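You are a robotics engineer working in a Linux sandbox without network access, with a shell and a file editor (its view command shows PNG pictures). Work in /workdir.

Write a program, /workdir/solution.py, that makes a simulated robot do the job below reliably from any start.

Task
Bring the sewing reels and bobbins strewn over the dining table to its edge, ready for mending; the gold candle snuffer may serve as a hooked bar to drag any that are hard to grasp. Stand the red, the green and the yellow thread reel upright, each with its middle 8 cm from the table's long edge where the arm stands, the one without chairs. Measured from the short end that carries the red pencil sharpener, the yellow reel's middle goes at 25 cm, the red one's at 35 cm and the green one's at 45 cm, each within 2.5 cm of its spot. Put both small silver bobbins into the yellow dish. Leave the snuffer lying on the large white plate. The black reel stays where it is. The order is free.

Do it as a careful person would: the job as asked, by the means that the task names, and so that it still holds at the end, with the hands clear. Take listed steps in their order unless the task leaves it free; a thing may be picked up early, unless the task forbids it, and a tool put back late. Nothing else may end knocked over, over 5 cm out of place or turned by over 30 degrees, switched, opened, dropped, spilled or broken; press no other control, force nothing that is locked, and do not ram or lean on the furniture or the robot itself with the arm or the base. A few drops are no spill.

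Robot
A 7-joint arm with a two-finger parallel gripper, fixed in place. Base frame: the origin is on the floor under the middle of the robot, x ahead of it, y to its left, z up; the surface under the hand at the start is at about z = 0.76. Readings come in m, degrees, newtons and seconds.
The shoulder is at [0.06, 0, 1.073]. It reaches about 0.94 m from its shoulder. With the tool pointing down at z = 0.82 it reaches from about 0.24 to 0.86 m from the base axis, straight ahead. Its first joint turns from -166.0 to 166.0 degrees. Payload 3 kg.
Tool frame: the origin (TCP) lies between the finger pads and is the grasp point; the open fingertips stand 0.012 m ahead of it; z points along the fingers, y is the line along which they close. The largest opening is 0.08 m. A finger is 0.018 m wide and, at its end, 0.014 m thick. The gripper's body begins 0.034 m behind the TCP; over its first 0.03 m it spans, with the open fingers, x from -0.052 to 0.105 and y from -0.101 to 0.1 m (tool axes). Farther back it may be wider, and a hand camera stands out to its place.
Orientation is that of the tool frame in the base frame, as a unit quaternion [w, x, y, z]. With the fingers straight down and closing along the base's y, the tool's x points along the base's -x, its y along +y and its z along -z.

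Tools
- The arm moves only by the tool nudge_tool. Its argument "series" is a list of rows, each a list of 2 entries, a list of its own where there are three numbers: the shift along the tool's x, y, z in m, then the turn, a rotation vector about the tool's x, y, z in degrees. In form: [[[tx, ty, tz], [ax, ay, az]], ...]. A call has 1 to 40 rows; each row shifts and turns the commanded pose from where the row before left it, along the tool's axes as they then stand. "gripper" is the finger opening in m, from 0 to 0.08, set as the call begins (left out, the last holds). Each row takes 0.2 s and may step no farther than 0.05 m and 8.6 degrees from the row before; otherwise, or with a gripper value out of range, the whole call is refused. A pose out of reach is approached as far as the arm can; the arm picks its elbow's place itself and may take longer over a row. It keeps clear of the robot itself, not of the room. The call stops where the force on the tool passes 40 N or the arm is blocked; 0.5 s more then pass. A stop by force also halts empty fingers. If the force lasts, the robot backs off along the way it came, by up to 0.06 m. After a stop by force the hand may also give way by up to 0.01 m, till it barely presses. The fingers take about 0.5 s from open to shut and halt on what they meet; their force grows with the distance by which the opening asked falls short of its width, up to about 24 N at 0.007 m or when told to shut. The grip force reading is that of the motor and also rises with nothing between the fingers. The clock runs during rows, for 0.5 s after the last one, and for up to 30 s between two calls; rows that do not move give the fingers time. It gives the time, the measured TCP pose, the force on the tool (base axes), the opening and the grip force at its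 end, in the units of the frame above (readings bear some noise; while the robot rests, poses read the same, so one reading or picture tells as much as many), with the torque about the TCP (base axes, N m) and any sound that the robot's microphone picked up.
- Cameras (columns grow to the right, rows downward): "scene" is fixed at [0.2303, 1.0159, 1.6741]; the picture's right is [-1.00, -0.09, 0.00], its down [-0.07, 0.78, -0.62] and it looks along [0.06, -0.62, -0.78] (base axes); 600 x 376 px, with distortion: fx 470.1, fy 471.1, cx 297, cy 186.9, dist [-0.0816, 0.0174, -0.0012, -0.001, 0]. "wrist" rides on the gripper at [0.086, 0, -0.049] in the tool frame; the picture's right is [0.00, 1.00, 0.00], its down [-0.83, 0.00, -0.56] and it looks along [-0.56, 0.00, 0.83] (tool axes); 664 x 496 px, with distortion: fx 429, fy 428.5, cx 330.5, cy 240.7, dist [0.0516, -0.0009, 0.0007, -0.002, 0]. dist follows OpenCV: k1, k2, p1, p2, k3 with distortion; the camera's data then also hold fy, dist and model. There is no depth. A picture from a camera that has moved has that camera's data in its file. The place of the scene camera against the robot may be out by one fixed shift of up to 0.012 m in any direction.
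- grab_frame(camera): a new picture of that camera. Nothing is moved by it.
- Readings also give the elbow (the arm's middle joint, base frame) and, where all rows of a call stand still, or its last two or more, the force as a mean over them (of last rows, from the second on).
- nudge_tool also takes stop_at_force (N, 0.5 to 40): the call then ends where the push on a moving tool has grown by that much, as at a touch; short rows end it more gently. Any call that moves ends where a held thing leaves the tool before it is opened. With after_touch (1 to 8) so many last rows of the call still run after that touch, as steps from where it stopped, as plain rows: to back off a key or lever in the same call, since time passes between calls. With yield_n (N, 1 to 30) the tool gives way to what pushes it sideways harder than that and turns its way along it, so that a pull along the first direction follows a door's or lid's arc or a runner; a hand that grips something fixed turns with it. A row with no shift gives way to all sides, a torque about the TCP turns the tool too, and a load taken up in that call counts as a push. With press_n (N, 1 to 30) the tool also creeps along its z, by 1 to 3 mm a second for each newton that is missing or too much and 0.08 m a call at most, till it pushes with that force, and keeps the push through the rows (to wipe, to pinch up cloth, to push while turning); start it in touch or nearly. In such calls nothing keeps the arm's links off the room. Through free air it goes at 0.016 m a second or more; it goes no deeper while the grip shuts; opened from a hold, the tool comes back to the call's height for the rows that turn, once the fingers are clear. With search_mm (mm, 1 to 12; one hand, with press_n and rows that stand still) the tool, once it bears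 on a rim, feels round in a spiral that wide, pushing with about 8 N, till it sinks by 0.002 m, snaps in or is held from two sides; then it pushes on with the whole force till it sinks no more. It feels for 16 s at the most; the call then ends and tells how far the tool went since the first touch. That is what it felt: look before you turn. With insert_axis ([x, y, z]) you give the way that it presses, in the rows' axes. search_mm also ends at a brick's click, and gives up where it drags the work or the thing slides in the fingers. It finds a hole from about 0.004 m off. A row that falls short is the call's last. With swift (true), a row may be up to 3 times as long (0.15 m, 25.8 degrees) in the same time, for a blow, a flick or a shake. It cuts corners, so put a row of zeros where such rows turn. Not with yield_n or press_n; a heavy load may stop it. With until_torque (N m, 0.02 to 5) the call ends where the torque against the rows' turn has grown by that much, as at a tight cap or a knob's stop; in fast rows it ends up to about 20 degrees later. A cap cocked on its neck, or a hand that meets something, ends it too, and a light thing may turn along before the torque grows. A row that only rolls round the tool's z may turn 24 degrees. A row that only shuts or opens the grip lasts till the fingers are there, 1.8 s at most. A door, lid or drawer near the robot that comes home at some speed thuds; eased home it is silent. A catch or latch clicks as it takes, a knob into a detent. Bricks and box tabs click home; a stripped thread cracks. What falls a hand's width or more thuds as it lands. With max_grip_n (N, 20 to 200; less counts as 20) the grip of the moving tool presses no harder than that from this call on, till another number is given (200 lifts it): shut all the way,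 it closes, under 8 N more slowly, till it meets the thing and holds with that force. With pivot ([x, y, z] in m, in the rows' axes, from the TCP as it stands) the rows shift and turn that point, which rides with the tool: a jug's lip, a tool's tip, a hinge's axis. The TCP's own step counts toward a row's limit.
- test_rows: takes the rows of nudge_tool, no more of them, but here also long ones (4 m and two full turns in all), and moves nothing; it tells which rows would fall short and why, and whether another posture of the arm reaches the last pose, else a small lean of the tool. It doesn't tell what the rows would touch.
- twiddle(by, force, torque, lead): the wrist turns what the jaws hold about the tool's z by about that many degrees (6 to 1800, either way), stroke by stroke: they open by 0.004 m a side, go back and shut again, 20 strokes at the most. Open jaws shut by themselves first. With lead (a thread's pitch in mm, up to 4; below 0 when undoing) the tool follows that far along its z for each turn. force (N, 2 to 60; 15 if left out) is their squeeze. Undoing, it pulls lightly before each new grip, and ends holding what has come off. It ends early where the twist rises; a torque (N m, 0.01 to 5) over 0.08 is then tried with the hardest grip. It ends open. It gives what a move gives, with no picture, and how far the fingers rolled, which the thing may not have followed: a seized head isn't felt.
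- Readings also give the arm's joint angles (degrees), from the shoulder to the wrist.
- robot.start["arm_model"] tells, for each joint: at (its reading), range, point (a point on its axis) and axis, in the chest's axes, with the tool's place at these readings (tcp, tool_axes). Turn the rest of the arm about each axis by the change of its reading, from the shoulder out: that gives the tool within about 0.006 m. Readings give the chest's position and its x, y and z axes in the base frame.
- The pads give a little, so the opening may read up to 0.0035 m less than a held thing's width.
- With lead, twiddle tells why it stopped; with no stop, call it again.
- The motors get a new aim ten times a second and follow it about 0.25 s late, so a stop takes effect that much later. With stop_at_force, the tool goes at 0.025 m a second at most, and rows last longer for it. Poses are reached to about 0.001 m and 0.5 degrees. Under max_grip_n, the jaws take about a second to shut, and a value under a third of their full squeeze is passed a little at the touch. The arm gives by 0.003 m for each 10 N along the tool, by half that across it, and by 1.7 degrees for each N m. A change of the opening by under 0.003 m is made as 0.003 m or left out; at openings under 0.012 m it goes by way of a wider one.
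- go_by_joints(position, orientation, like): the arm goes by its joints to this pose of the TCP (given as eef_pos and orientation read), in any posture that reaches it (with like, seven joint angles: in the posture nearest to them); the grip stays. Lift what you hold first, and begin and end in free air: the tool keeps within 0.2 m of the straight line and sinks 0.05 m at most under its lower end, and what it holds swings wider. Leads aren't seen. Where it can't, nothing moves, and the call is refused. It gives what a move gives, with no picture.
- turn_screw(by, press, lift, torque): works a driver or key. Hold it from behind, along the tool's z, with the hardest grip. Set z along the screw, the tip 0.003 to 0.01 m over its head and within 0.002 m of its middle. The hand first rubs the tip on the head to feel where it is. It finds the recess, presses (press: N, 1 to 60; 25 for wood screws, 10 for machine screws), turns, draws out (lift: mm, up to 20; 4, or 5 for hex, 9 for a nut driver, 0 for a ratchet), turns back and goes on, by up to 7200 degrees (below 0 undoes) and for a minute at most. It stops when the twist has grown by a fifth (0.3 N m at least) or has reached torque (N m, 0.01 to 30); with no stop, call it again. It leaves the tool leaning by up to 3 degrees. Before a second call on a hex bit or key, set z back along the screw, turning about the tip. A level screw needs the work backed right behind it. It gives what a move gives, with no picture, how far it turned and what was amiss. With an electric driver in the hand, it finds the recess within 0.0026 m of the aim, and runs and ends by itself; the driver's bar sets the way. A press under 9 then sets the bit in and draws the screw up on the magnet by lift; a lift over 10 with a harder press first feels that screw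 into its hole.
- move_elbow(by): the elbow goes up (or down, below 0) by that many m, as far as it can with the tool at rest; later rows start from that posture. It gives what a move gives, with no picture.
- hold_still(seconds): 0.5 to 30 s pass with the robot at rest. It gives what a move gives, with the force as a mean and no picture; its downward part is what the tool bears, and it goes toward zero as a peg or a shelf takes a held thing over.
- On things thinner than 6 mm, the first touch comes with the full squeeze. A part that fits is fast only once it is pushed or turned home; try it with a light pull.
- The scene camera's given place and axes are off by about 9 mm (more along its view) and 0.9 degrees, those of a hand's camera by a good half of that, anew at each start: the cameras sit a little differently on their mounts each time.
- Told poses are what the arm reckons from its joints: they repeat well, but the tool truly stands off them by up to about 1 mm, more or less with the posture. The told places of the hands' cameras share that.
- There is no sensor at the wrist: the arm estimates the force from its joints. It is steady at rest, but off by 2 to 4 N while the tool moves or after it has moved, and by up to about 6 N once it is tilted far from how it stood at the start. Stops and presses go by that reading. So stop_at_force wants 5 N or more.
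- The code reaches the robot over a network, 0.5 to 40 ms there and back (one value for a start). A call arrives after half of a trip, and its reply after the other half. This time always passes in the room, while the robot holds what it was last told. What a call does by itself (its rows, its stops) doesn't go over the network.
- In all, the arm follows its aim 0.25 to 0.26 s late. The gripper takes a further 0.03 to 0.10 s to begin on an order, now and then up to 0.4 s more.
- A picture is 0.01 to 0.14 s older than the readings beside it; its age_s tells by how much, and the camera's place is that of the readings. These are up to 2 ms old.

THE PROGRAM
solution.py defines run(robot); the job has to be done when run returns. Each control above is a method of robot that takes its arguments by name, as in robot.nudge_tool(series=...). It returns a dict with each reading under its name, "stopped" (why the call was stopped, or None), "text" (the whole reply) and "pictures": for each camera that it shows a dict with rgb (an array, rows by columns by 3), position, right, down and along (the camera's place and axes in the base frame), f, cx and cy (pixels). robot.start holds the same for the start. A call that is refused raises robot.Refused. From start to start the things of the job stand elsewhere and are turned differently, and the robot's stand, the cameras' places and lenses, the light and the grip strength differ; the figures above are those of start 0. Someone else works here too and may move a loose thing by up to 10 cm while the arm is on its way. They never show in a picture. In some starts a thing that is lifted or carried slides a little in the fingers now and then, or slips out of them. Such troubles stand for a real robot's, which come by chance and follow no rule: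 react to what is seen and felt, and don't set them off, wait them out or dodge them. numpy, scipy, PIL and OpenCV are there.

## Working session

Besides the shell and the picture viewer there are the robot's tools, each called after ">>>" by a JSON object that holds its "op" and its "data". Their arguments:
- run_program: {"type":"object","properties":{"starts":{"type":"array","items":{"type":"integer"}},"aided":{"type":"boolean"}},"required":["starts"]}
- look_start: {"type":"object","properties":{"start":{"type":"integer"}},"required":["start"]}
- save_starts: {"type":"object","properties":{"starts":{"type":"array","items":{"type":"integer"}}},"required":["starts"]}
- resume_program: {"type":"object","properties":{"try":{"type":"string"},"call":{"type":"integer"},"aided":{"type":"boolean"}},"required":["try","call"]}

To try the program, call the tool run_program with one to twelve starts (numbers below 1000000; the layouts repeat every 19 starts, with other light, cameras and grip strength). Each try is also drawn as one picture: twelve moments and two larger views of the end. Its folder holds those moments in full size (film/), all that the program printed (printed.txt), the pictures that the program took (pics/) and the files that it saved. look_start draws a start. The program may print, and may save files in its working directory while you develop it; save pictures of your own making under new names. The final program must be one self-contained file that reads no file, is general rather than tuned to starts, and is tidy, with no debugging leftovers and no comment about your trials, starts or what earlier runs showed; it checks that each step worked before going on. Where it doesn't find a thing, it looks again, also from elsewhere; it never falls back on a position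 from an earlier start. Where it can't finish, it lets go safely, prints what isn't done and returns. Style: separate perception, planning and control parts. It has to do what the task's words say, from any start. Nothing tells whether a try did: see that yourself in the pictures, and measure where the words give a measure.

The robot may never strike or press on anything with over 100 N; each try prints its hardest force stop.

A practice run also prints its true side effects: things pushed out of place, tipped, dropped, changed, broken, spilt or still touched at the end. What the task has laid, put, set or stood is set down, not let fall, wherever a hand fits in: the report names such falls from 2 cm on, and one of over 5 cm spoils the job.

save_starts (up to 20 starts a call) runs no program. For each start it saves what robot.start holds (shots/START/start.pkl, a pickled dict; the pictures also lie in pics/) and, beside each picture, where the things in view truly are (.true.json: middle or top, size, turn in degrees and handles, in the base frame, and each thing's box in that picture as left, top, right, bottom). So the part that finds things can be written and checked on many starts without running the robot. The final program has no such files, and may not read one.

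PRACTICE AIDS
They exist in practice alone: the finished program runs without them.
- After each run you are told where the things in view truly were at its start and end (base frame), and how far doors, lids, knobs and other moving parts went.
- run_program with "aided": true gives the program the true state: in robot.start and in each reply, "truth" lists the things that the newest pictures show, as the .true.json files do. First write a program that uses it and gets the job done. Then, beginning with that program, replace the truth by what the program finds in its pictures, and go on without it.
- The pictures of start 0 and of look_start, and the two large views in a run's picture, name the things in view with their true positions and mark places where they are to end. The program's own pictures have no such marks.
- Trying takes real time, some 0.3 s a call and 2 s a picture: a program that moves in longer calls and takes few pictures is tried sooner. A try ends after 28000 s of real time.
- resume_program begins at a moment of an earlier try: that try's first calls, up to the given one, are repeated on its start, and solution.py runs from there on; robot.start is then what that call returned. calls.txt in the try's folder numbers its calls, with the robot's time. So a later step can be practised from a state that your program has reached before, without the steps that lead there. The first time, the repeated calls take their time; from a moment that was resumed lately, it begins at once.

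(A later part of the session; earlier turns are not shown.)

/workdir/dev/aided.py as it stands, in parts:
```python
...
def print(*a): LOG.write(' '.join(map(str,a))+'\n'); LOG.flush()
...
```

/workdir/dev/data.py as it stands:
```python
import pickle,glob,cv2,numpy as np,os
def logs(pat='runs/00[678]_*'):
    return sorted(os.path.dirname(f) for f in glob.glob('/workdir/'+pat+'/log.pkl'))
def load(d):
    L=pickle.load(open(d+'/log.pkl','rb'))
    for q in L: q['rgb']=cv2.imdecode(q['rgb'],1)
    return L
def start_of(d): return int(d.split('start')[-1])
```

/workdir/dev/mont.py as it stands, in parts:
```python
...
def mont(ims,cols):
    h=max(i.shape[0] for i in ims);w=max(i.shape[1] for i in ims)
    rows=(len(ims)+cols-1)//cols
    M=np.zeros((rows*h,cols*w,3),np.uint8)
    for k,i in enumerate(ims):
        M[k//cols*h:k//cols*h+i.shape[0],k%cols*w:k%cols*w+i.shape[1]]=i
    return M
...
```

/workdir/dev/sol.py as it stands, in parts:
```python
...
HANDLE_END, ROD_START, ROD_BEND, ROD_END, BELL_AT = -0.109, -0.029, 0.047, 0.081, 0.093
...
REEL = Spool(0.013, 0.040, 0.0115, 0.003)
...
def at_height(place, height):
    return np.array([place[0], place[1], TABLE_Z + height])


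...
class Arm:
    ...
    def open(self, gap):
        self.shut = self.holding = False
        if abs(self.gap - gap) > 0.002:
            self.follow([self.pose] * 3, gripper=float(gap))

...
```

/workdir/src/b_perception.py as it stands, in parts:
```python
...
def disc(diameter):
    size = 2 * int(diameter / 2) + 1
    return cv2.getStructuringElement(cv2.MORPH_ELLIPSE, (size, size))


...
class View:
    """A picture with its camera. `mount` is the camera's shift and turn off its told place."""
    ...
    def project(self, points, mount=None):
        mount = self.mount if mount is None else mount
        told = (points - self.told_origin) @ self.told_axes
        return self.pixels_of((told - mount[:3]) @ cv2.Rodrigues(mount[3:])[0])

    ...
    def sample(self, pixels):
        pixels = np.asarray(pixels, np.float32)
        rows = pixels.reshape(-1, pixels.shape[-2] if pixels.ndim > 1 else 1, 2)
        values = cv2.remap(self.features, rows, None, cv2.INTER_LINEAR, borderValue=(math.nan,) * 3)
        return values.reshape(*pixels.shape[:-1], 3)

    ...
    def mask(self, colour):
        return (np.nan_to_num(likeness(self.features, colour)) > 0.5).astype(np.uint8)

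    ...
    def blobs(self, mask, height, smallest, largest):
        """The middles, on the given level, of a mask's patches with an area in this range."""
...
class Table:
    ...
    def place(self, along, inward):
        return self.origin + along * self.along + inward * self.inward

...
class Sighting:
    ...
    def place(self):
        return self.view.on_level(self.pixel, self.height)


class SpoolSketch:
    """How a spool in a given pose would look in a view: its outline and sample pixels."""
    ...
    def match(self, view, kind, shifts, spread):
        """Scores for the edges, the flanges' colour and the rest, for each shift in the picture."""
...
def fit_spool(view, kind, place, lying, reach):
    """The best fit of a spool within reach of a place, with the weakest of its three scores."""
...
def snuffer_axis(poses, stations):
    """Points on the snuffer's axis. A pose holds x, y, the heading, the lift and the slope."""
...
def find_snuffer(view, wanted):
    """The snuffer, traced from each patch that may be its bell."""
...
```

View /tmp/a.png

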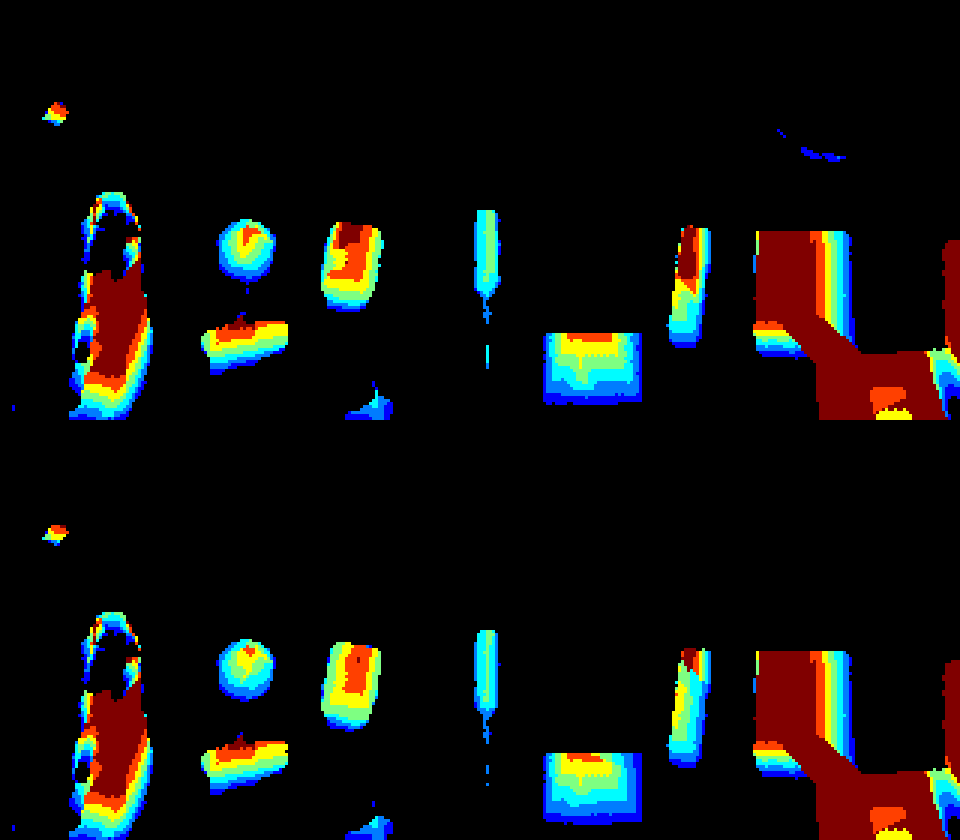

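>>> {"op": "run_program", "data": {"starts": [3,6], "aided": true}}

```text
start 3: the program ran to its end; ended at 186 s after 155 calls; force stops 0; side effects: none; picture: runs/013_start3/film.png
truly, at the start (base frame, m): reel of thread middle [0.656, 0.183, 0.78], turned 166.0 degrees; front of the dining table top [0.214, 0.624, 0.76], turned -47.0 degrees; reel of thread middle [0.549, 0.265, 0.78], turned -114.0 degrees; reel of thread middle [0.519, 0.344, 0.78], turned -50.0 degrees; bobbin middle [0.275, 0.615, 0.766], turned 21.0 degrees; sweet dish middle [0.417, 0.371, 0.778], turned -162.0 degrees; bobbin middle [0.727, 0.119, 0.766], turned 84.0 degrees; candle snuffer middle [0.671, 0.533, 0.774], turned 43.0 degrees; side plate middle [0.109, 0.758, 0.77], turned 70.0 degrees; reel of thread middle [0.825, 0.004, 0.78], turned -47.0 degrees
truly, at the end (base frame, m): reel of thread middle [0.657, 0.079, 0.78], turned -125.0 degrees; front of the dining table top [0.214, 0.624, 0.76], turned -47.0 degrees; reel of thread middle [0.589, 0.153, 0.78], turned -125.0 degrees; reel of thread middle [0.52, 0.226, 0.78], turned -60.0 degrees; bobbin middle [0.275, 0.615, 0.766], turned 21.0 degrees; sweet dish middle [0.417, 0.371, 0.778], turned -162.0 degrees; bobbin middle [0.727, 0.119, 0.766], turned 84.0 degrees; candle snuffer middle [0.671, 0.533, 0.774], turned 43.0 degrees; side plate middle [0.109, 0.758, 0.77], turned 70.0 degrees; sponge middle [0.703, 0.425, 0.776]; tin of shoe polish middle [0.785, 0.31, 0.768], turned -47.0 degrees; long lighter middle [0.607, 0.582, 0.77], turned 43.0 degrees; long lighter button middle [0.595, 0.57, 0.784], slid to -0.0 (shut 0.0, open 0.005); reel of thread middle [0.825, 0.004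, 0.78], turned -47.0 degrees
truly, parts that move: calculator equals key slides from 0 (shut) to 2 (open) mm: -0 at the start, -0 to -0 on the way, -0 at the end; tv remote channel down key slides from 0 (shut) to 2 (open) mm: -0 at the start, -0 to -0 on the way, -0 at the end; calculator back key slides from 0 (shut) to 2 (open) mm: -0 at the start, -0 to -0 on the way, -0 at the end; tv remote three key slides from 0 (shut) to 2 (open) mm: -0 at the start, -0 to -0 on the way, -0 at the end; tv remote two key slides from 0 (shut) to 2 (open) mm: -0 at the start, -0 to -0 on the way, -0 at the end; tv remote one key slides from 0 (shut) to 2 (open) mm: -0 at the start, -0 to -0 on the way, -0 at the end; calculator zero key slides from 0 (shut) to 2 (open) mm: -0 at the start, -0 to -0 on the way, -0 at the end; calculator clear key slides from 0 (shut) to 2 (open) mm: -0 at the start, -0 to -0 on the way, -0 at the end
Done: the reels stand on their spots, the bobbins are in the dish, the snuffer is on the plate.

start 6: the program ran to its end; ended at 2222 s after 1549 calls; force stops 0; side effects: reel yellow tipped; picture: runs/013_start6/film.png
truly, at the start (base frame, m): reel of thread middle [0.494, 0.288, 0.78], turned 4.0 degrees; front of the dining table top [0.148, 0.628, 0.76], turned -47.0 degrees; reel of thread middle [0.425, 0.485, 0.78], turned 101.0 degrees; reel of thread middle [0.408, 0.347, 0.78], turned 128.0 degrees; bobbin middle [0.325, 0.463, 0.766], turned -103.0 degrees; sweet dish middle [0.317, 0.337, 0.778], turned -50.0 degrees; bobbin middle [0.525, 0.23, 0.766], turned 166.0 degrees; candle snuffer middle [0.596, 0.549, 0.774], turned -142.0 degrees; side plate middle [0.177, 0.636, 0.77], turned -121.0 degrees
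truly, at the end (base frame, m): reel of thread middle [0.551, 0.258, 0.773], turned 40.0 degrees; front of the dining table top [0.148, 0.628, 0.76], turned -47.0 degrees; reel of thread middle [0.425, 0.485, 0.78], turned 101.0 degrees; reel of thread middle [0.408, 0.347, 0.78], turned 128.0 degrees; bobbin middle [0.325, 0.463, 0.766], turned -103.0 degrees; sweet dish middle [0.317, 0.337, 0.778], turned -50.0 degrees; bobbin middle [0.587, 0.178, 0.766], turned 168.0 degrees; candle snuffer middle [0.596, 0.549, 0.774], turned -142.0 degrees; side plate middle [0.177, 0.636, 0.77], turned -121.0 degrees; tin of shoe polish middle [0.719, 0.315, 0.768], turned -47.0 degrees; sponge middle [0.638, 0.43, 0.776]; reel of thread middle [0.76, 0.009, 0.78], turned -47.0 degrees; shoe brush middle [0.807, 0.397, 0.778], turned -37.0 degrees; long lighter middle [0.541, 0.587, 0.77], turned 43.0 degrees
truly, parts that move: tv remote channel down key slides from 0 (shut) to 2 (open) mm: -0 at the start, -0 to -0 on the way, -0 at the end; tv remote three key slides from 0 (shut) to 2 (open) mm: -0 at the start, -0 to -0 on the way, -0 at the end; tv remote two key slides from 0 (shut) to 2 (open) mm: -0 at the start, -0 to -0 on the way, -0 at the end; tv remote one key slides from 0 (shut) to 2 (open) mm: -0 at the start, -0 to -0 on the way, -0 at the end; calculator equals key slides from 0 (shut) to 2 (open) mm: -0 at the start, -0 to -0 on the way, -0 at the end; calculator back key slides from 0 (shut) to 2 (open) mm: -0 at the start, -0 to -0 on the way, -0 at the end; calculator zero key slides from 0 (shut) to 2 (open) mm: -0 at the start, -0 to -0 on the way, -0 at the end; calculator clear key slides from 0 (shut) to 2 (open) mm: -0 at the start, -0 to -0 on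 the way, -0 at the end
Not done: the three reels on their spots (the yellow reel could not be grasped)
```

```bash
cd /workdir && for d in runs/013*; do echo $d; sed -n '/spool_grasp/,$p' $d/dbg.txt | cut -c1-190 | grep -v "plan_carry\| take \| hover " | head -70; done
```

```text
runs/013_start3
  56.7    plan_spool_grasp Grasp(Pose([0.655 0.182 0.788] yaw17 tw0 p0 r0 st0.540) gap0.052 s0.000) 0.0s
  64.2       nudge_tool  z0.7876 goal0.7880 gap 0.052 j3 1.4
  65.5       nudge_tool  z0.7877 goal0.7880 gap 0.023 j3 1.4
  65.5    plan_reel_stand Pose([0.657 0.079 0.788] yaw8 tw0 p0 r0 st0.520) 0.0s
  66.5 DROP reel [0.655 0.182 0.816]
  68.5       nudge_tool  z0.8161 goal0.8160 gap 0.0 j3 0.5
  68.5 TRUTH reel o[0.655, 0.179, 0.78]@165 reel o[0.549, 0.265, 0.78]@-114 reel o[0.519, 0.344, 0.78]@-50 bobbin[0.275, 0.615, 0.766]@21 sweet [0.417, 0.371, 0.778]@-162 bobbin[0.727, 0.119
  68.5 TROUBLE it slipped out of the fingers [0.6563, 0.1408, 0.8161] [12.8, 32.7, 0.5, 113.1, -0.4, 34.1, 0.3] 0.0 ['run', 'run', 'do', 'pursue', 'stand_reels', '_dropping']
  73.5 pic 16 pursue red[0.549 0.265]/2.5(0.85) bobbin[0.726 0.119]/2.5(0.97) yellow[0.655 0.178]/0.9(0.91)
  74.9 pic 17 inspect red[0.549 0.265]/2.5(0.84) bobbin[0.726 0.119]/2.5(0.97) yellow[0.655 0.178]/1.8(0.90)
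  74.9    plan_spool_grasp Grasp(Pose([0.655 0.178 0.788] yaw17 tw0 p0 r0 st0.538) gap0.052 s0.000) 0.0s
  82.5       nudge_tool  z0.7879 goal0.7880 gap 0.0517 j3 0.4
  83.8       nudge_tool  z0.7879 goal0.7880 gap 0.023 j3 0.4
  83.8    plan_reel_stand Pose([0.657 0.079 0.788] yaw8 tw0 p0 r0 st0.520) 0.0s
  84.9 DROP reel [0.655 0.177 0.816]
  86.9       nudge_tool  z0.8159 goal0.8160 gap 0.0 j3 -0.8
  86.9 TRUTH reel o[0.67, 0.175, 0.78]@-104 reel o[0.549, 0.265, 0.78]@-114 reel o[0.519, 0.344, 0.78]@-50 bobbin[0.275, 0.615, 0.766]@21 sweet [0.417, 0.371, 0.778]@-162 bobbin[0.727, 0.119
  86.9 TROUBLE it slipped out of the fingers [0.6552, 0.1286, 0.8159] [13.0, 32.3, -0.8, 114.0, 0.9, 33.6, -0.8] 0.0 ['run', 'run', 'do', 'pursue', 'stand_reels', '_dropping']
  91.8 pic 20 pursue red[0.549 0.265]/2.5(0.85) bobbin[0.726 0.119]/2.5(0.96) yellow[0.67  0.174]/0.9(0.89)
  93.3 pic 21 inspect red[0.549 0.265]/2.5(0.84) bobbin[0.726 0.118]/2.5(0.97) yellow[0.67  0.174]/1.8(0.89)
  93.3    plan_spool_grasp Grasp(Pose([0.67  0.174 0.788] yaw16 tw0 p0 r0 st0.552) gap0.052 s0.000) 0.0s
 100.8       nudge_tool  z0.7881 goal0.7880 gap 0.0518 j3 1.2
 102.2       nudge_tool  z0.7881 goal0.7880 gap 0.023 j3 1.2
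 102.2    plan_reel_stand Pose([0.657 0.079 0.788] yaw8 tw0 p0 r0 st0.520) 0.0s
 103.2 DROP reel [0.67  0.174 0.816]
 105.2       nudge_tool  z0.8158 goal0.8160 gap 0.0 j3 0.2
 105.2 TRUTH reel o[0.665, 0.17, 0.78]@-115 reel o[0.549, 0.265, 0.78]@-114 reel o[0.519, 0.344, 0.78]@-50 bobbin[0.275, 0.615, 0.766]@21 sweet [0.417, 0.371, 0.778]@-162 bobbin[0.727, 0.119
 105.2 TROUBLE it slipped out of the fingers [0.6632, 0.1267, 0.8158] [11.6, 33.2, 0.2, 112.1, 0.1, 34.6, 0.0] 0.0 ['run', 'run', 'do', 'pursue', 'stand_reels', '_dropping']
 110.1 pic 24 pursue red[0.548 0.265]/2.5(0.85) bobbin[0.725 0.118]/2.5(0.96) yellow[0.664 0.169]/0.9(0.91)
 111.5 pic 25 inspect red[0.549 0.265]/2.5(0.83) bobbin[0.726 0.119]/2.5(0.97) yellow[0.665 0.169]/1.8(0.90)
 111.5    plan_spool_grasp Grasp(Pose([0.665 0.169 0.788] yaw16 tw0 p0 r0 st0.545) gap0.052 s0.000) 0.0s
 119.1       nudge_tool  z0.7877 goal0.7880 gap 0.052 j3 0.4
 120.6       nudge_tool  z0.7877 goal0.7880 gap 0.0225 j3 0.4
 120.6    plan_reel_stand Pose([0.657 0.079 0.788] yaw8 tw0 p0 r0 st0.520) 0.0s
 125.4       nudge_tool touch z0.7876 goal0.7800 gap 0.0223 j3 -1.8
 131.3 pic 28 inspect bobbin[0.727 0.119]/2.5(0.96) yellow[0.657 0.079]/1.9(0.89)
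 133.0 pic 29 inspect dish[0.417 0.369]/2.5(0.99) red[0.549 0.265]/2.5(0.89) green[0.519 0.343]/2.5(0.86) bobbin[0.726 0.119]/2.5(0.89)
 133.0    plan_spool_grasp Grasp(Pose([0.549 0.265 0.788] yaw28 tw0 p0 r0 st0.474) gap0.052 s0.000) 0.0s
 140.6       nudge_tool  z0.7879 goal0.7880 gap 0.052 j3 0.8
 142.1       nudge_tool  z0.7879 goal0.7880 gap 0.0227 j3 0.8
 142.1    plan_reel_stand Pose([0.588 0.152 0.788] yaw16 tw0 p0 r0 st0.468) 0.0s
 147.1       nudge_tool touch z0.7878 goal0.7800 gap 0.0227 j3 -2.1
 153.4 pic 32 inspect bobbin[0.726 0.119]/2.5(0.96) yellow[0.657 0.079]/2.5(0.87) red[0.588 0.153]/1.9(0.90)
 155.3 pic 33 inspect dish[0.416 0.37 ]/2.5(0.99) green[0.519 0.343]/2.5(0.87)
 155.3    plan_spool_grasp Grasp(Pose([0.519 0.343 0.788] yaw37 tw0 p0 r0 st0.491) gap0.052 s0.000) 0.0s
 163.2       nudge_tool  z0.7878 goal0.7880 gap 0.0517 j3 1.5
 164.5       nudge_tool  z0.7877 goal0.7880 gap 0.0229 j3 1.5
 164.5    plan_reel_stand Pose([0.52  0.225 0.788] yaw26 tw0 p0 r0 st0.431) 0.0s
 169.4       nudge_tool touch z0.7877 goal0.7800 gap 0.0229 j3 -1.1
 175.3 pic 36 inspect dish[0.416 0.371]/2.5(1.00) yellow[0.656 0.079]/2.5(0.78) red[0.588 0.152]/2.5(0.85) green[0.52  0.225]/1.9(0.91)
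 177.1 pic 37 inspect bobbin[0.727 0.119]/2.5(0.96) yellow[0.657 0.079]/2.5(0.89) red[0.588 0.153]/2.5(0.87)
 178.5 pic 38 inspect bobbin[0.727 0.119]/2.5(0.96) yellow[0.657 0.079]/2.5(0.87) red[0.588 0.153]/2.5(0.88) green[0.52  0.225]/2.5(0.89)
 180.1 pic 39 inspect dish[0.417 0.369]/2.5(1.00) yellow[0.657 0.079]/2.5(0.79) red[0.588 0.153]/2.5(0.85) green[0.52  0.225]/2.5(0.90)
 182.5 pic 40 inspect bobbin[0.726 0.119]/2.5(0.95) yellow[0.657 0.079]/2.5(0.90) red[0.588 0.152]/2.5(0.87)
 184.7 pic 41 inspect bobbin[0.726 0.119]/2.5(0.96) yellow[0.657 0.079]/2.5(0.86) red[0.588 0.153]/2.5(0.89) green[0.52  0.225]/2.5(0.89)
 186.2 pic 42 inspect dish[0.417 0.369]/2.5(1.00) yellow[0.656 0.079]/2.5(0.78) red[0.588 0.153]/2.5(0.85) green[0.52  0.225]/2.5(0.90)
 186.2 table Table(origin=array([ 0.769, -0.152,  0.76 ]), along=array([-0.684,  0.73 ,  0.   ]), inward=array([0.73 , 0.684, 0.   ])) spots {'yellow': array([0.657, 0.079, 0.76 ]), 'red': a
 186.2 end dish[0.417 0.369]/2.5 bobbin[0.274 0.615]/2.5 snuffer[0.671 0.532]@43/1.4 plate[0.11  0.756]/2.5 bobbin[0.726 0.119]/2.5 yellow[0.656 0.079]/2.5 red[0.588 0.153]/2.5 green[0.52  0
runs/013_start6
  55.0    plan_spool_grasp Grasp(Pose([0.494 0.288 0.788] yaw34 tw0 p0 r0 st0.440) gap0.052 s0.000) 0.0s
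  62.9       nudge_tool  z0.7875 goal0.7880 gap 0.052 j3 0.5
  64.2       nudge_tool  z0.7875 goal0.7880 gap 0.023 j3 0.5
  64.2    plan_reel_stand Pose([0.592 0.084 0.788] yaw9 tw0 p0 r0 st0.457) 0.0s
  66.2 DROP reel [0.537 0.27  0.816]
  68.2       nudge_tool  z0.8156 goal0.8160 gap 0.0 j3 -1.5
  68.2 TRUTH reel o[0.551, 0.258, 0.773]@40 reel o[0.425, 0.485, 0.78]@101 reel o[0.408, 0.347, 0.78]@128 bobbin[0.325, 0.463, 0.766]@-103 sweet [0.317, 0.337, 0.778]@-50 bobbin[0.587, 0.178
  68.2 TROUBLE it slipped out of the fingers [0.58, 0.2529, 0.8156] [27.5, 28.7, -1.5, 120.6, 1.3, 30.9, -1.0] 0.0 ['run', 'run', 'do', 'pursue', 'stand_reels', '_dropping']
  73.2 pic 16 pursue green[0.408 0.347]/2.5(0.89) bobbin[0.587 0.178]/0.9(0.95) yellow[0.55  0.259]@130/0.8(0.83)
  74.7 pic 17 inspect green[0.408 0.348]/2.5(0.77) bobbin[0.587 0.178]/1.9(0.96) yellow[0.551 0.259]@130/1.6(0.79)
  74.7    plan_spool_grasp Grasp(Pose([0.544 0.267 0.776] yaw310 tw-79 p-20 r0 st0.467) gap0.052 s0.000) 0.0s
  89.0 pic 20 inspect green[0.408 0.348]/2.5(0.74) bobbin[0.587 0.178]/2.5(0.96) yellow[0.551 0.259]@128/1.0(0.78)
  89.0    plan_spool_grasp Grasp(Pose([0.558 0.25  0.776] yaw128 tw101 p-20 r0 st0.496) gap0.052 s0.000) 0.0s
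 101.9 pic 22 find green[0.408 0.347]/2.5(0.89) bobbin[0.587 0.178]/2.5(0.95) yellow[0.551 0.259]@128/0.8(0.79)
 103.4 pic 23 inspect green[0.408 0.348]/2.5(0.77) bobbin[0.587 0.178]/2.5(0.96) yellow[0.551 0.259]@130/1.6(0.78)
 103.4    plan_spool_grasp Grasp(Pose([0.544 0.268 0.776] yaw310 tw-79 p-20 r0 st0.467) gap0.052 s0.000) 0.0s
 117.9 pic 26 inspect green[0.408 0.348]/2.5(0.73) bobbin[0.586 0.178]/2.5(0.96) yellow[0.55  0.259]@128/1.0(0.80)
 117.9    plan_spool_grasp Grasp(Pose([0.557 0.25  0.776] yaw128 tw101 p-20 r0 st0.495) gap0.052 s0.000) 0.0s
 130.8 pic 28 find green[0.408 0.347]/2.5(0.89) bobbin[0.587 0.177]/2.5(0.95) yellow[0.551 0.259]@128/0.8(0.80)
 132.4 pic 29 inspect green[0.408 0.348]/2.5(0.75) bobbin[0.587 0.178]/2.5(0.95) yellow[0.551 0.259]@130/1.6(0.77)
 132.4    plan_spool_grasp Grasp(Pose([0.544 0.267 0.776] yaw310 tw-79 p-20 r0 st0.467) gap0.052 s0.000) 0.0s
 146.6 pic 32 inspect green[0.408 0.348]/2.5(0.74) bobbin[0.587 0.178]/2.5(0.95) yellow[0.551 0.259]@128/1.0(0.79)
 146.6    plan_spool_grasp Grasp(Pose([0.557 0.25  0.776] yaw128 tw101 p-20 r0 st0.496) gap0.052 s0.000) 0.0s
 159.7 pic 34 find green[0.408 0.347]/2.5(0.89) bobbin[0.587 0.178]/2.5(0.95) yellow[0.55  0.259]@128/0.8(0.80) snuffer[0.395 0.439]@234/0.6(0.64)
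 161.2 pic 35 inspect green[0.408 0.347]/2.5(0.76) bobbin[0.587 0.178]/2.5(0.95) yellow[0.551 0.259]@130/1.6(0.79)
 161.2    plan_spool_grasp Grasp(Pose([0.544 0.268 0.776] yaw310 tw-79 p-20 r0 st0.467) gap0.052 s0.000) 0.0s
 175.7 pic 38 inspect green[0.408 0.348]/2.5(0.74) bobbin[0.587 0.178]/2.5(0.96) yellow[0.55  0.259]@128/1.0(0.79)
 175.7    plan_spool_grasp Grasp(Pose([0.557 0.251 0.776] yaw128 tw101 p-20 r0 st0.496) gap0.052 s0.000) 0.0s
 182.2 TROUBLE the yellow reel could not be grasped [0.5824, 0.2187, 0.8894] [6.4, 21.6, 12.4, 118.2, 19.0, 49.2, -123.3] 0.052 ['run', 'run', 'do', 'pursue', 'stand_reels', 'pick_spool']
 188.7 pic 40 pursue snuffer[0.592 0.545]@221/2.5(0.66) bobbin[0.587 0.177]/2.5(0.95) yellow[0.552 0.257]@130/0.8(0.82)
 190.8 pic 41 inspect green[0.408 0.348]/2.5(0.74) bobbin[0.586 0.178]/2.5(0.96) yellow[0.55  0.259]@130/1.6(0.76)
 190.8    plan_spool_grasp Grasp(Pose([0.543 0.267 0.776] yaw310 tw-79 p-20 r0 st0.466) gap0.052 s0.000) 0.0s
 205.2 pic 44 inspect green[0.408 0.347]/2.5(0.74) bobbin[0.587 0.178]/2.5(0.96) yellow[0.551 0.259]@128/1.0(0.77)
 205.2    plan_spool_grasp Grasp(Pose([0.557 0.25  0.776] yaw128 tw101 p-20 r0 st0.496) gap0.052 s0.000) 0.0s
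 218.1 pic 46 find green[0.408 0.348]/2.5(0.89) bobbin[0.587 0.178]/2.5(0.95) snuffer[0.404 0.447]@230/1.1(0.47) yellow[0.55  0.259]@128/0.8(0.79)
 219.5 pic 47 inspect green[0.408 0.348]/2.5(0.76) bobbin[0.587 0.178]/2.5(0.96) yellow[0.551 0.259]@130/1.6(0.78)
 219.5    plan_spool_grasp Grasp(Pose([0.544 0.268 0.776] yaw310 tw-79 p-20 r0 st0.467) gap0.052 s0.000) 0.0s
 231.5 pic 49 inspect green[0.408 0.348]/2.5(0.75) bobbin[0.586 0.178]/2.5(0.96) yellow[0.55  0.259]@130/0.9(0.77)
 231.5    plan_spool_grasp Grasp(Pose([0.557 0.25  0.776] yaw130 tw103 p-20 r0 st0.498) gap0.052 s0.000) 0.0s
 244.4 pic 51 find green[0.407 0.349]/2.5(0.89) bobbin[0.586 0.179]/2.5(0.95) snuffer[0.397 0.446]@235/1.7(0.60) yellow[0.55 0.26]@128/0.8(0.80) snuffer[0.548 0.571]@250/0.5(0.51)
 245.9 pic 52 inspect green[0.408 0.348]/2.5(0.77) bobbin[0.587 0.178]/2.5(0.96) yellow[0.551 0.259]@130/1.6(0.79)
 245.9    plan_spool_grasp Grasp(Pose([0.544 0.267 0.776] yaw310 tw-79 p-20 r0 st0.467) gap0.052 s0.000) 0.0s
 260.1 pic 55 inspect green[0.408 0.348]/2.5(0.74) bobbin[0.587 0.178]/2.5(0.96) yellow[0.551 0.259]@128/1.0(0.77)
 260.1    plan_spool_grasp Grasp(Pose([0.558 0.251 0.776] yaw128 tw101 p-20 r0 st0.496) gap0.052 s0.000) 0.0s
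 273.1 pic 57 find green[0.408 0.347]/2.5(0.90) bobbin[0.587 0.178]/2.5(0.95) yellow[0.551 0.259]@128/0.8(0.79)
 274.6 pic 58 inspect green[0.408 0.348]/2.5(0.75) bobbin[0.587 0.178]/2.5(0.95) yellow[0.551 0.259]@128/1.6(0.78)
 274.6    plan_spool_grasp Grasp(Pose([0.544 0.268 0.776] yaw308 tw-81 p-20 r0 st0.469) gap0.052 s0.000) 0.0s
 288.9 pic 61 inspect green[0.408 0.348]/2.5(0.70) bobbin[0.587 0.178]/2.5(0.96) yellow[0.551 0.259]@128/1.0(0.77)
 288.9    plan_spool_grasp Grasp(Pose([0.557 0.25  0.776] yaw128 tw101 p-20 r0 st0.496) gap0.052 s0.000) 0.0s
 295.4 TROUBLE the yellow reel could not be grasped [0.5821, 0.2183, 0.8892] [6.9, 21.7, 11.8, 118.0, 19.3, 49.5, -123.6] 0.052 ['run', 'run', 'do', 'pursue', 'stand_reels', 'pick_spool']
 301.8 pic 63 pursue snuffer[0.6   0.552]@217/2.5(0.76) bobbin[0.587 0.178]/2.5(0.96) yellow[0.552 0.257]@130/0.8(0.81)
 303.3 pic 64 inspect green[0.408 0.348]/2.5(0.74) bobbin[0.587 0.179]/2.5(0.96) yellow[0.551 0.26 ]@130/1.6(0.80)
 303.3    plan_spool_grasp Grasp(Pose([0.544 0.268 0.776] yaw310 tw-79 p-20 r0 st0.467) gap0.052 s0.000) 0.0s
 316.4 pic 66 inspect green[0.408 0.347]/2.5(0.76) bobbin[0.587 0.178]/2.5(0.95) yellow[0.551 0.259]@130/1.0(0.79)
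 316.4    plan_spool_grasp Grasp(Pose([0.558 0.251 0.776] yaw130 tw103 p-20 r0 st0.499) gap0.052 s0.000) 0.0s
 329.4 pic 68 find green[0.408 0.348]/2.5(0.89) bobbin[0.587 0.178]/2.5(0.95) snuffer[0.552 0.571]@249/1.4(0.88) yellow[0.55  0.259]@130/0.8(0.78)
 330.9 pic 69 inspect green[0.408 0.348]/2.5(0.76) bobbin[0.587 0.178]/2.5(0.96) yellow[0.551 0.259]@130/1.6(0.79)
 330.9    plan_spool_grasp Grasp(Pose([0.544 0.268 0.776] yaw310 tw-79 p-20 r0 st0.467) gap0.052 s0.000) 0.0s
 345.3 pic 72 inspect green[0.408 0.348]/2.5(0.75) bobbin[0.587 0.178]/2.5(0.95) yellow[0.551 0.259]@130/0.9(0.77)
 345.3    plan_spool_grasp Grasp(Pose([0.558 0.251 0.776] yaw130 tw103 p-20 r0 st0.499) gap0.052 s0.000) 0.0s
 358.4 pic 74 find green[0.408 0.347]/2.5(0.90) bobbin[0.587 0.178]/2.5(0.96) snuffer[0.395 0.441]@235/2.3(0.57) yellow[0.551 0.258]@128/0.8(0.79)
 359.8 pic 75 inspect green[0.408 0.348]/2.5(0.74) bobbin[0.587 0.178]/2.5(0.96) yellow[0.551 0.259]@128/1.6(0.79)
 359.8    plan_spool_grasp Grasp(Pose([0.544 0.268 0.776] yaw308 tw-81 p-20 r0 st0.469) gap0.052 s0.000) 0.0s
 374.1 pic 78 inspect green[0.407 0.348]/2.5(0.73) bobbin[0.587 0.179]/2.5(0.95) yellow[0.551 0.258]@136/0.9(0.75)
 374.1    plan_spool_grasp Grasp(Pose([0.558 0.251 0.776] yaw136 tw109 p-20 r0 st0.506) gap0.052 s0.000) 0.0s
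 387.2 pic 80 find green[0.408 0.348]/2.5(0.89) bobbin[0.587 0.178]/2.5(0.95) yellow[0.55  0.259]@128/0.8(0.79)
 388.7 pic 81 inspect green[0.408 0.348]/2.5(0.76) bobbin[0.587 0.178]/2.5(0.96) yellow[0.551 0.259]@130/1.6(0.78)
 388.7    plan_spool_grasp Grasp(Pose([0.544 0.267 0.776] yaw310 tw-79 p-20 r0 st0.466) gap0.052 s0.000) 0.0s
 400.6 pic 83 inspect green[0.408 0.347]/2.5(0.77) bobbin[0.587 0.178]/2.5(0.95) yellow[0.55  0.259]@130/0.9(0.77)
 400.6    plan_spool_grasp Grasp(Pose([0.558 0.25  0.776] yaw130 tw103 p-20 r0 st0.498) gap0.052 s0.000) 0.0s
```

```bash
cd /workdir && grep " hover \| take " runs/013_start6/dbg.txt | head -14 | cut -c1-150; python3 - <<'EOF'
import sys; sys.path.insert(0,'/workdir/dev')
from data import *; from sol import *; from mont import mont
d='/workdir/runs/013_start6'; R=pickle.load(open(d+'/log.pkl','rb'))[:90]; pickle.dump(R,open(d+'/log.pkl','wb'))
L=load(d); S=pickle.load(open(d+'/state.pkl','rb')); ims=[]
for i in (17,18,19,21,34,68):
    q=L[i]; V=View(q,S['mount'],q['gap']); im=q['rgb'].copy(); im[np.isnan(V.features[...,0])]//=2
    if i<30:
        p=at_height((.551,.258),0)
        sk=SpoolSketch(V,REEL,p,130.); print(i,np.round(sk.match(V,'yellow',np.zeros((1,2)),2),2).ravel(),[ (round(f[0].score,2),round(f[1],2),f[0].place.round(3)) for f in (fit_spool(V,'yellow',p,130.,.003),fit_spool(V,'yellow',p,None,.012))], V.blobs(cv2.morphologyEx(V.mask('yellow'), cv2.MORPH_OPEN, disc(3)), 0.018, 0.00007, 0.0013), np.nanmean(V.sample(sk.ends),0),np.nanmean(V.sample(sk.barrel),0))
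        for P,c in ((sk.outline,(0,255,0)),(sk.barrel,(255,0,0)),(sk.ends,(0,0,255))):
            for x in P: cv2.circle(im,tuple(x.astype(int).tolist()),1,c,-1)
    else:
        for s in find_snuffer(V,lambda p:True):
            for x in V.project(snuffer_axis([*s.place[:2],s.lying,0,0],[HANDLE_END,ROD_START,0,ROD_BEND,ROD_END,BELL_AT])): cv2.circle(im,tuple(x.astype(int).tolist()),2,(0,255,0),-1)
    ims.append(im)
cv2.imwrite('/tmp/a.png',cv2.resize(mont(ims,3)[...,::-1],None,fx=.85,fy=.85))
EOF
rm -rf runs/013_start6/pics
```

```text
  59.0 pic 14 hover bobbin[0.525 0.231]/2.5(0.94) green[0.408 0.347]/2.5(0.86) yellow[0.494 0.288]/2.5(0.83)
  60.4 pic 15 take bobbin[0.526 0.231]/2.5(0.92) yellow[0.495 0.289]/2.5(0.83)
  80.7 pic 18 hover bobbin[0.588 0.178]/2.5(0.94) yellow[0.552 0.257]@130/2.4(0.75)
  82.2 pic 19 take bobbin[0.589 0.176]/2.5(0.83)
  95.5 pic 21 hover red[0.423 0.487]/2.5(0.74) snuffer[0.586 0.544]@223/2.5(0.70)
 109.4 pic 24 hover bobbin[0.588 0.177]/2.5(0.95) yellow[0.552 0.257]@130/2.3(0.73)
 111.0 pic 25 take 
 124.3 pic 27 hover bobbin[0.323 0.464]/2.5(0.88) red[0.424 0.486]/2.5(0.75) snuffer[0.586 0.545]@225/2.5(0.73)
 138.4 pic 30 hover bobbin[0.587 0.178]/2.5(0.95) yellow[0.552 0.258]@130/2.3(0.74)
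 139.9 pic 31 take 
 153.2 pic 33 hover bobbin[0.323 0.464]/2.5(0.88) red[0.423 0.487]/2.5(0.74) snuffer[0.588 0.547]@224/2.5(0.70)
 167.3 pic 36 hover bobbin[0.587 0.178]/2.5(0.94) yellow[0.552 0.257]@130/2.3(0.73)
 168.8 pic 37 take 
 182.2 pic 39 hover bobbin[0.323 0.463]/2.5(0.88) red[0.423 0.486]/2.5(0.73) snuffer[0.587 0.545]@224/2.5(0.70)
17 [0.75 1.   0.71] [(0.79, np.float32(0.7), array([0.551, 0.259, 0.773])), (0.35, np.float32(0.11), array([0.557, 0.255, 0.798]))] [array([0.54855977, 0.25530804, 0.778     ]), array([0.51730272, 0.48432394, 0.778     ])] [0.48351085 0.11645725 0.66676635] [0.6225187  0.78401536 1.1862988 ]
18 [0.75 0.45 1.  ] [(0.74, np.float32(0.54), array([0.552, 0.258, 0.773])), (0.36, np.float32(0.25), array([0.544, 0.267, 0.798]))] [array([0.55477186, 0.25470467, 0.778     ])] [-0.17585503  0.18393137  0.88318145] [0.57378656 0.5128934  0.9010061 ]
19 [0.55 0.   0.84] [(0.54, np.float32(0.0), array([0.553, 0.257, 0.773])), (0.28, np.float32(0.02), array([0.544, 0.267, 0.798]))] [array([0.56022275, 0.2491386 , 0.778     ])] [-0.45167696  0.18520413  0.94959056] [0.35894823 0.31404766 0.6749417 ]
21 [0.78 0.   1.  ] [(0.61, np.float32(0.0), array([0.553, 0.256, 0.773])), (0.42, np.float32(0.19), array([0.558, 0.25 , 0.798]))] [array([0.56816231, 0.24414346, 0.778     ]), array([0.54771313, 0.26140875, 0.778     ]), array([0.52824252, 0.44629491, 0.778     ]), array([0.59455372, 0.52280271, 0.778     ]), array([-0.25777727,  0.43742324,  0.778     ]), array([-0.03235883,  1.15118583,  0.778     ]), array([-0.01227576,  1.32008581,  0.778     ])] [-0.5290531   0.20840396  0.98969704] [0.4699817  0.531761   0.94191283]
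```

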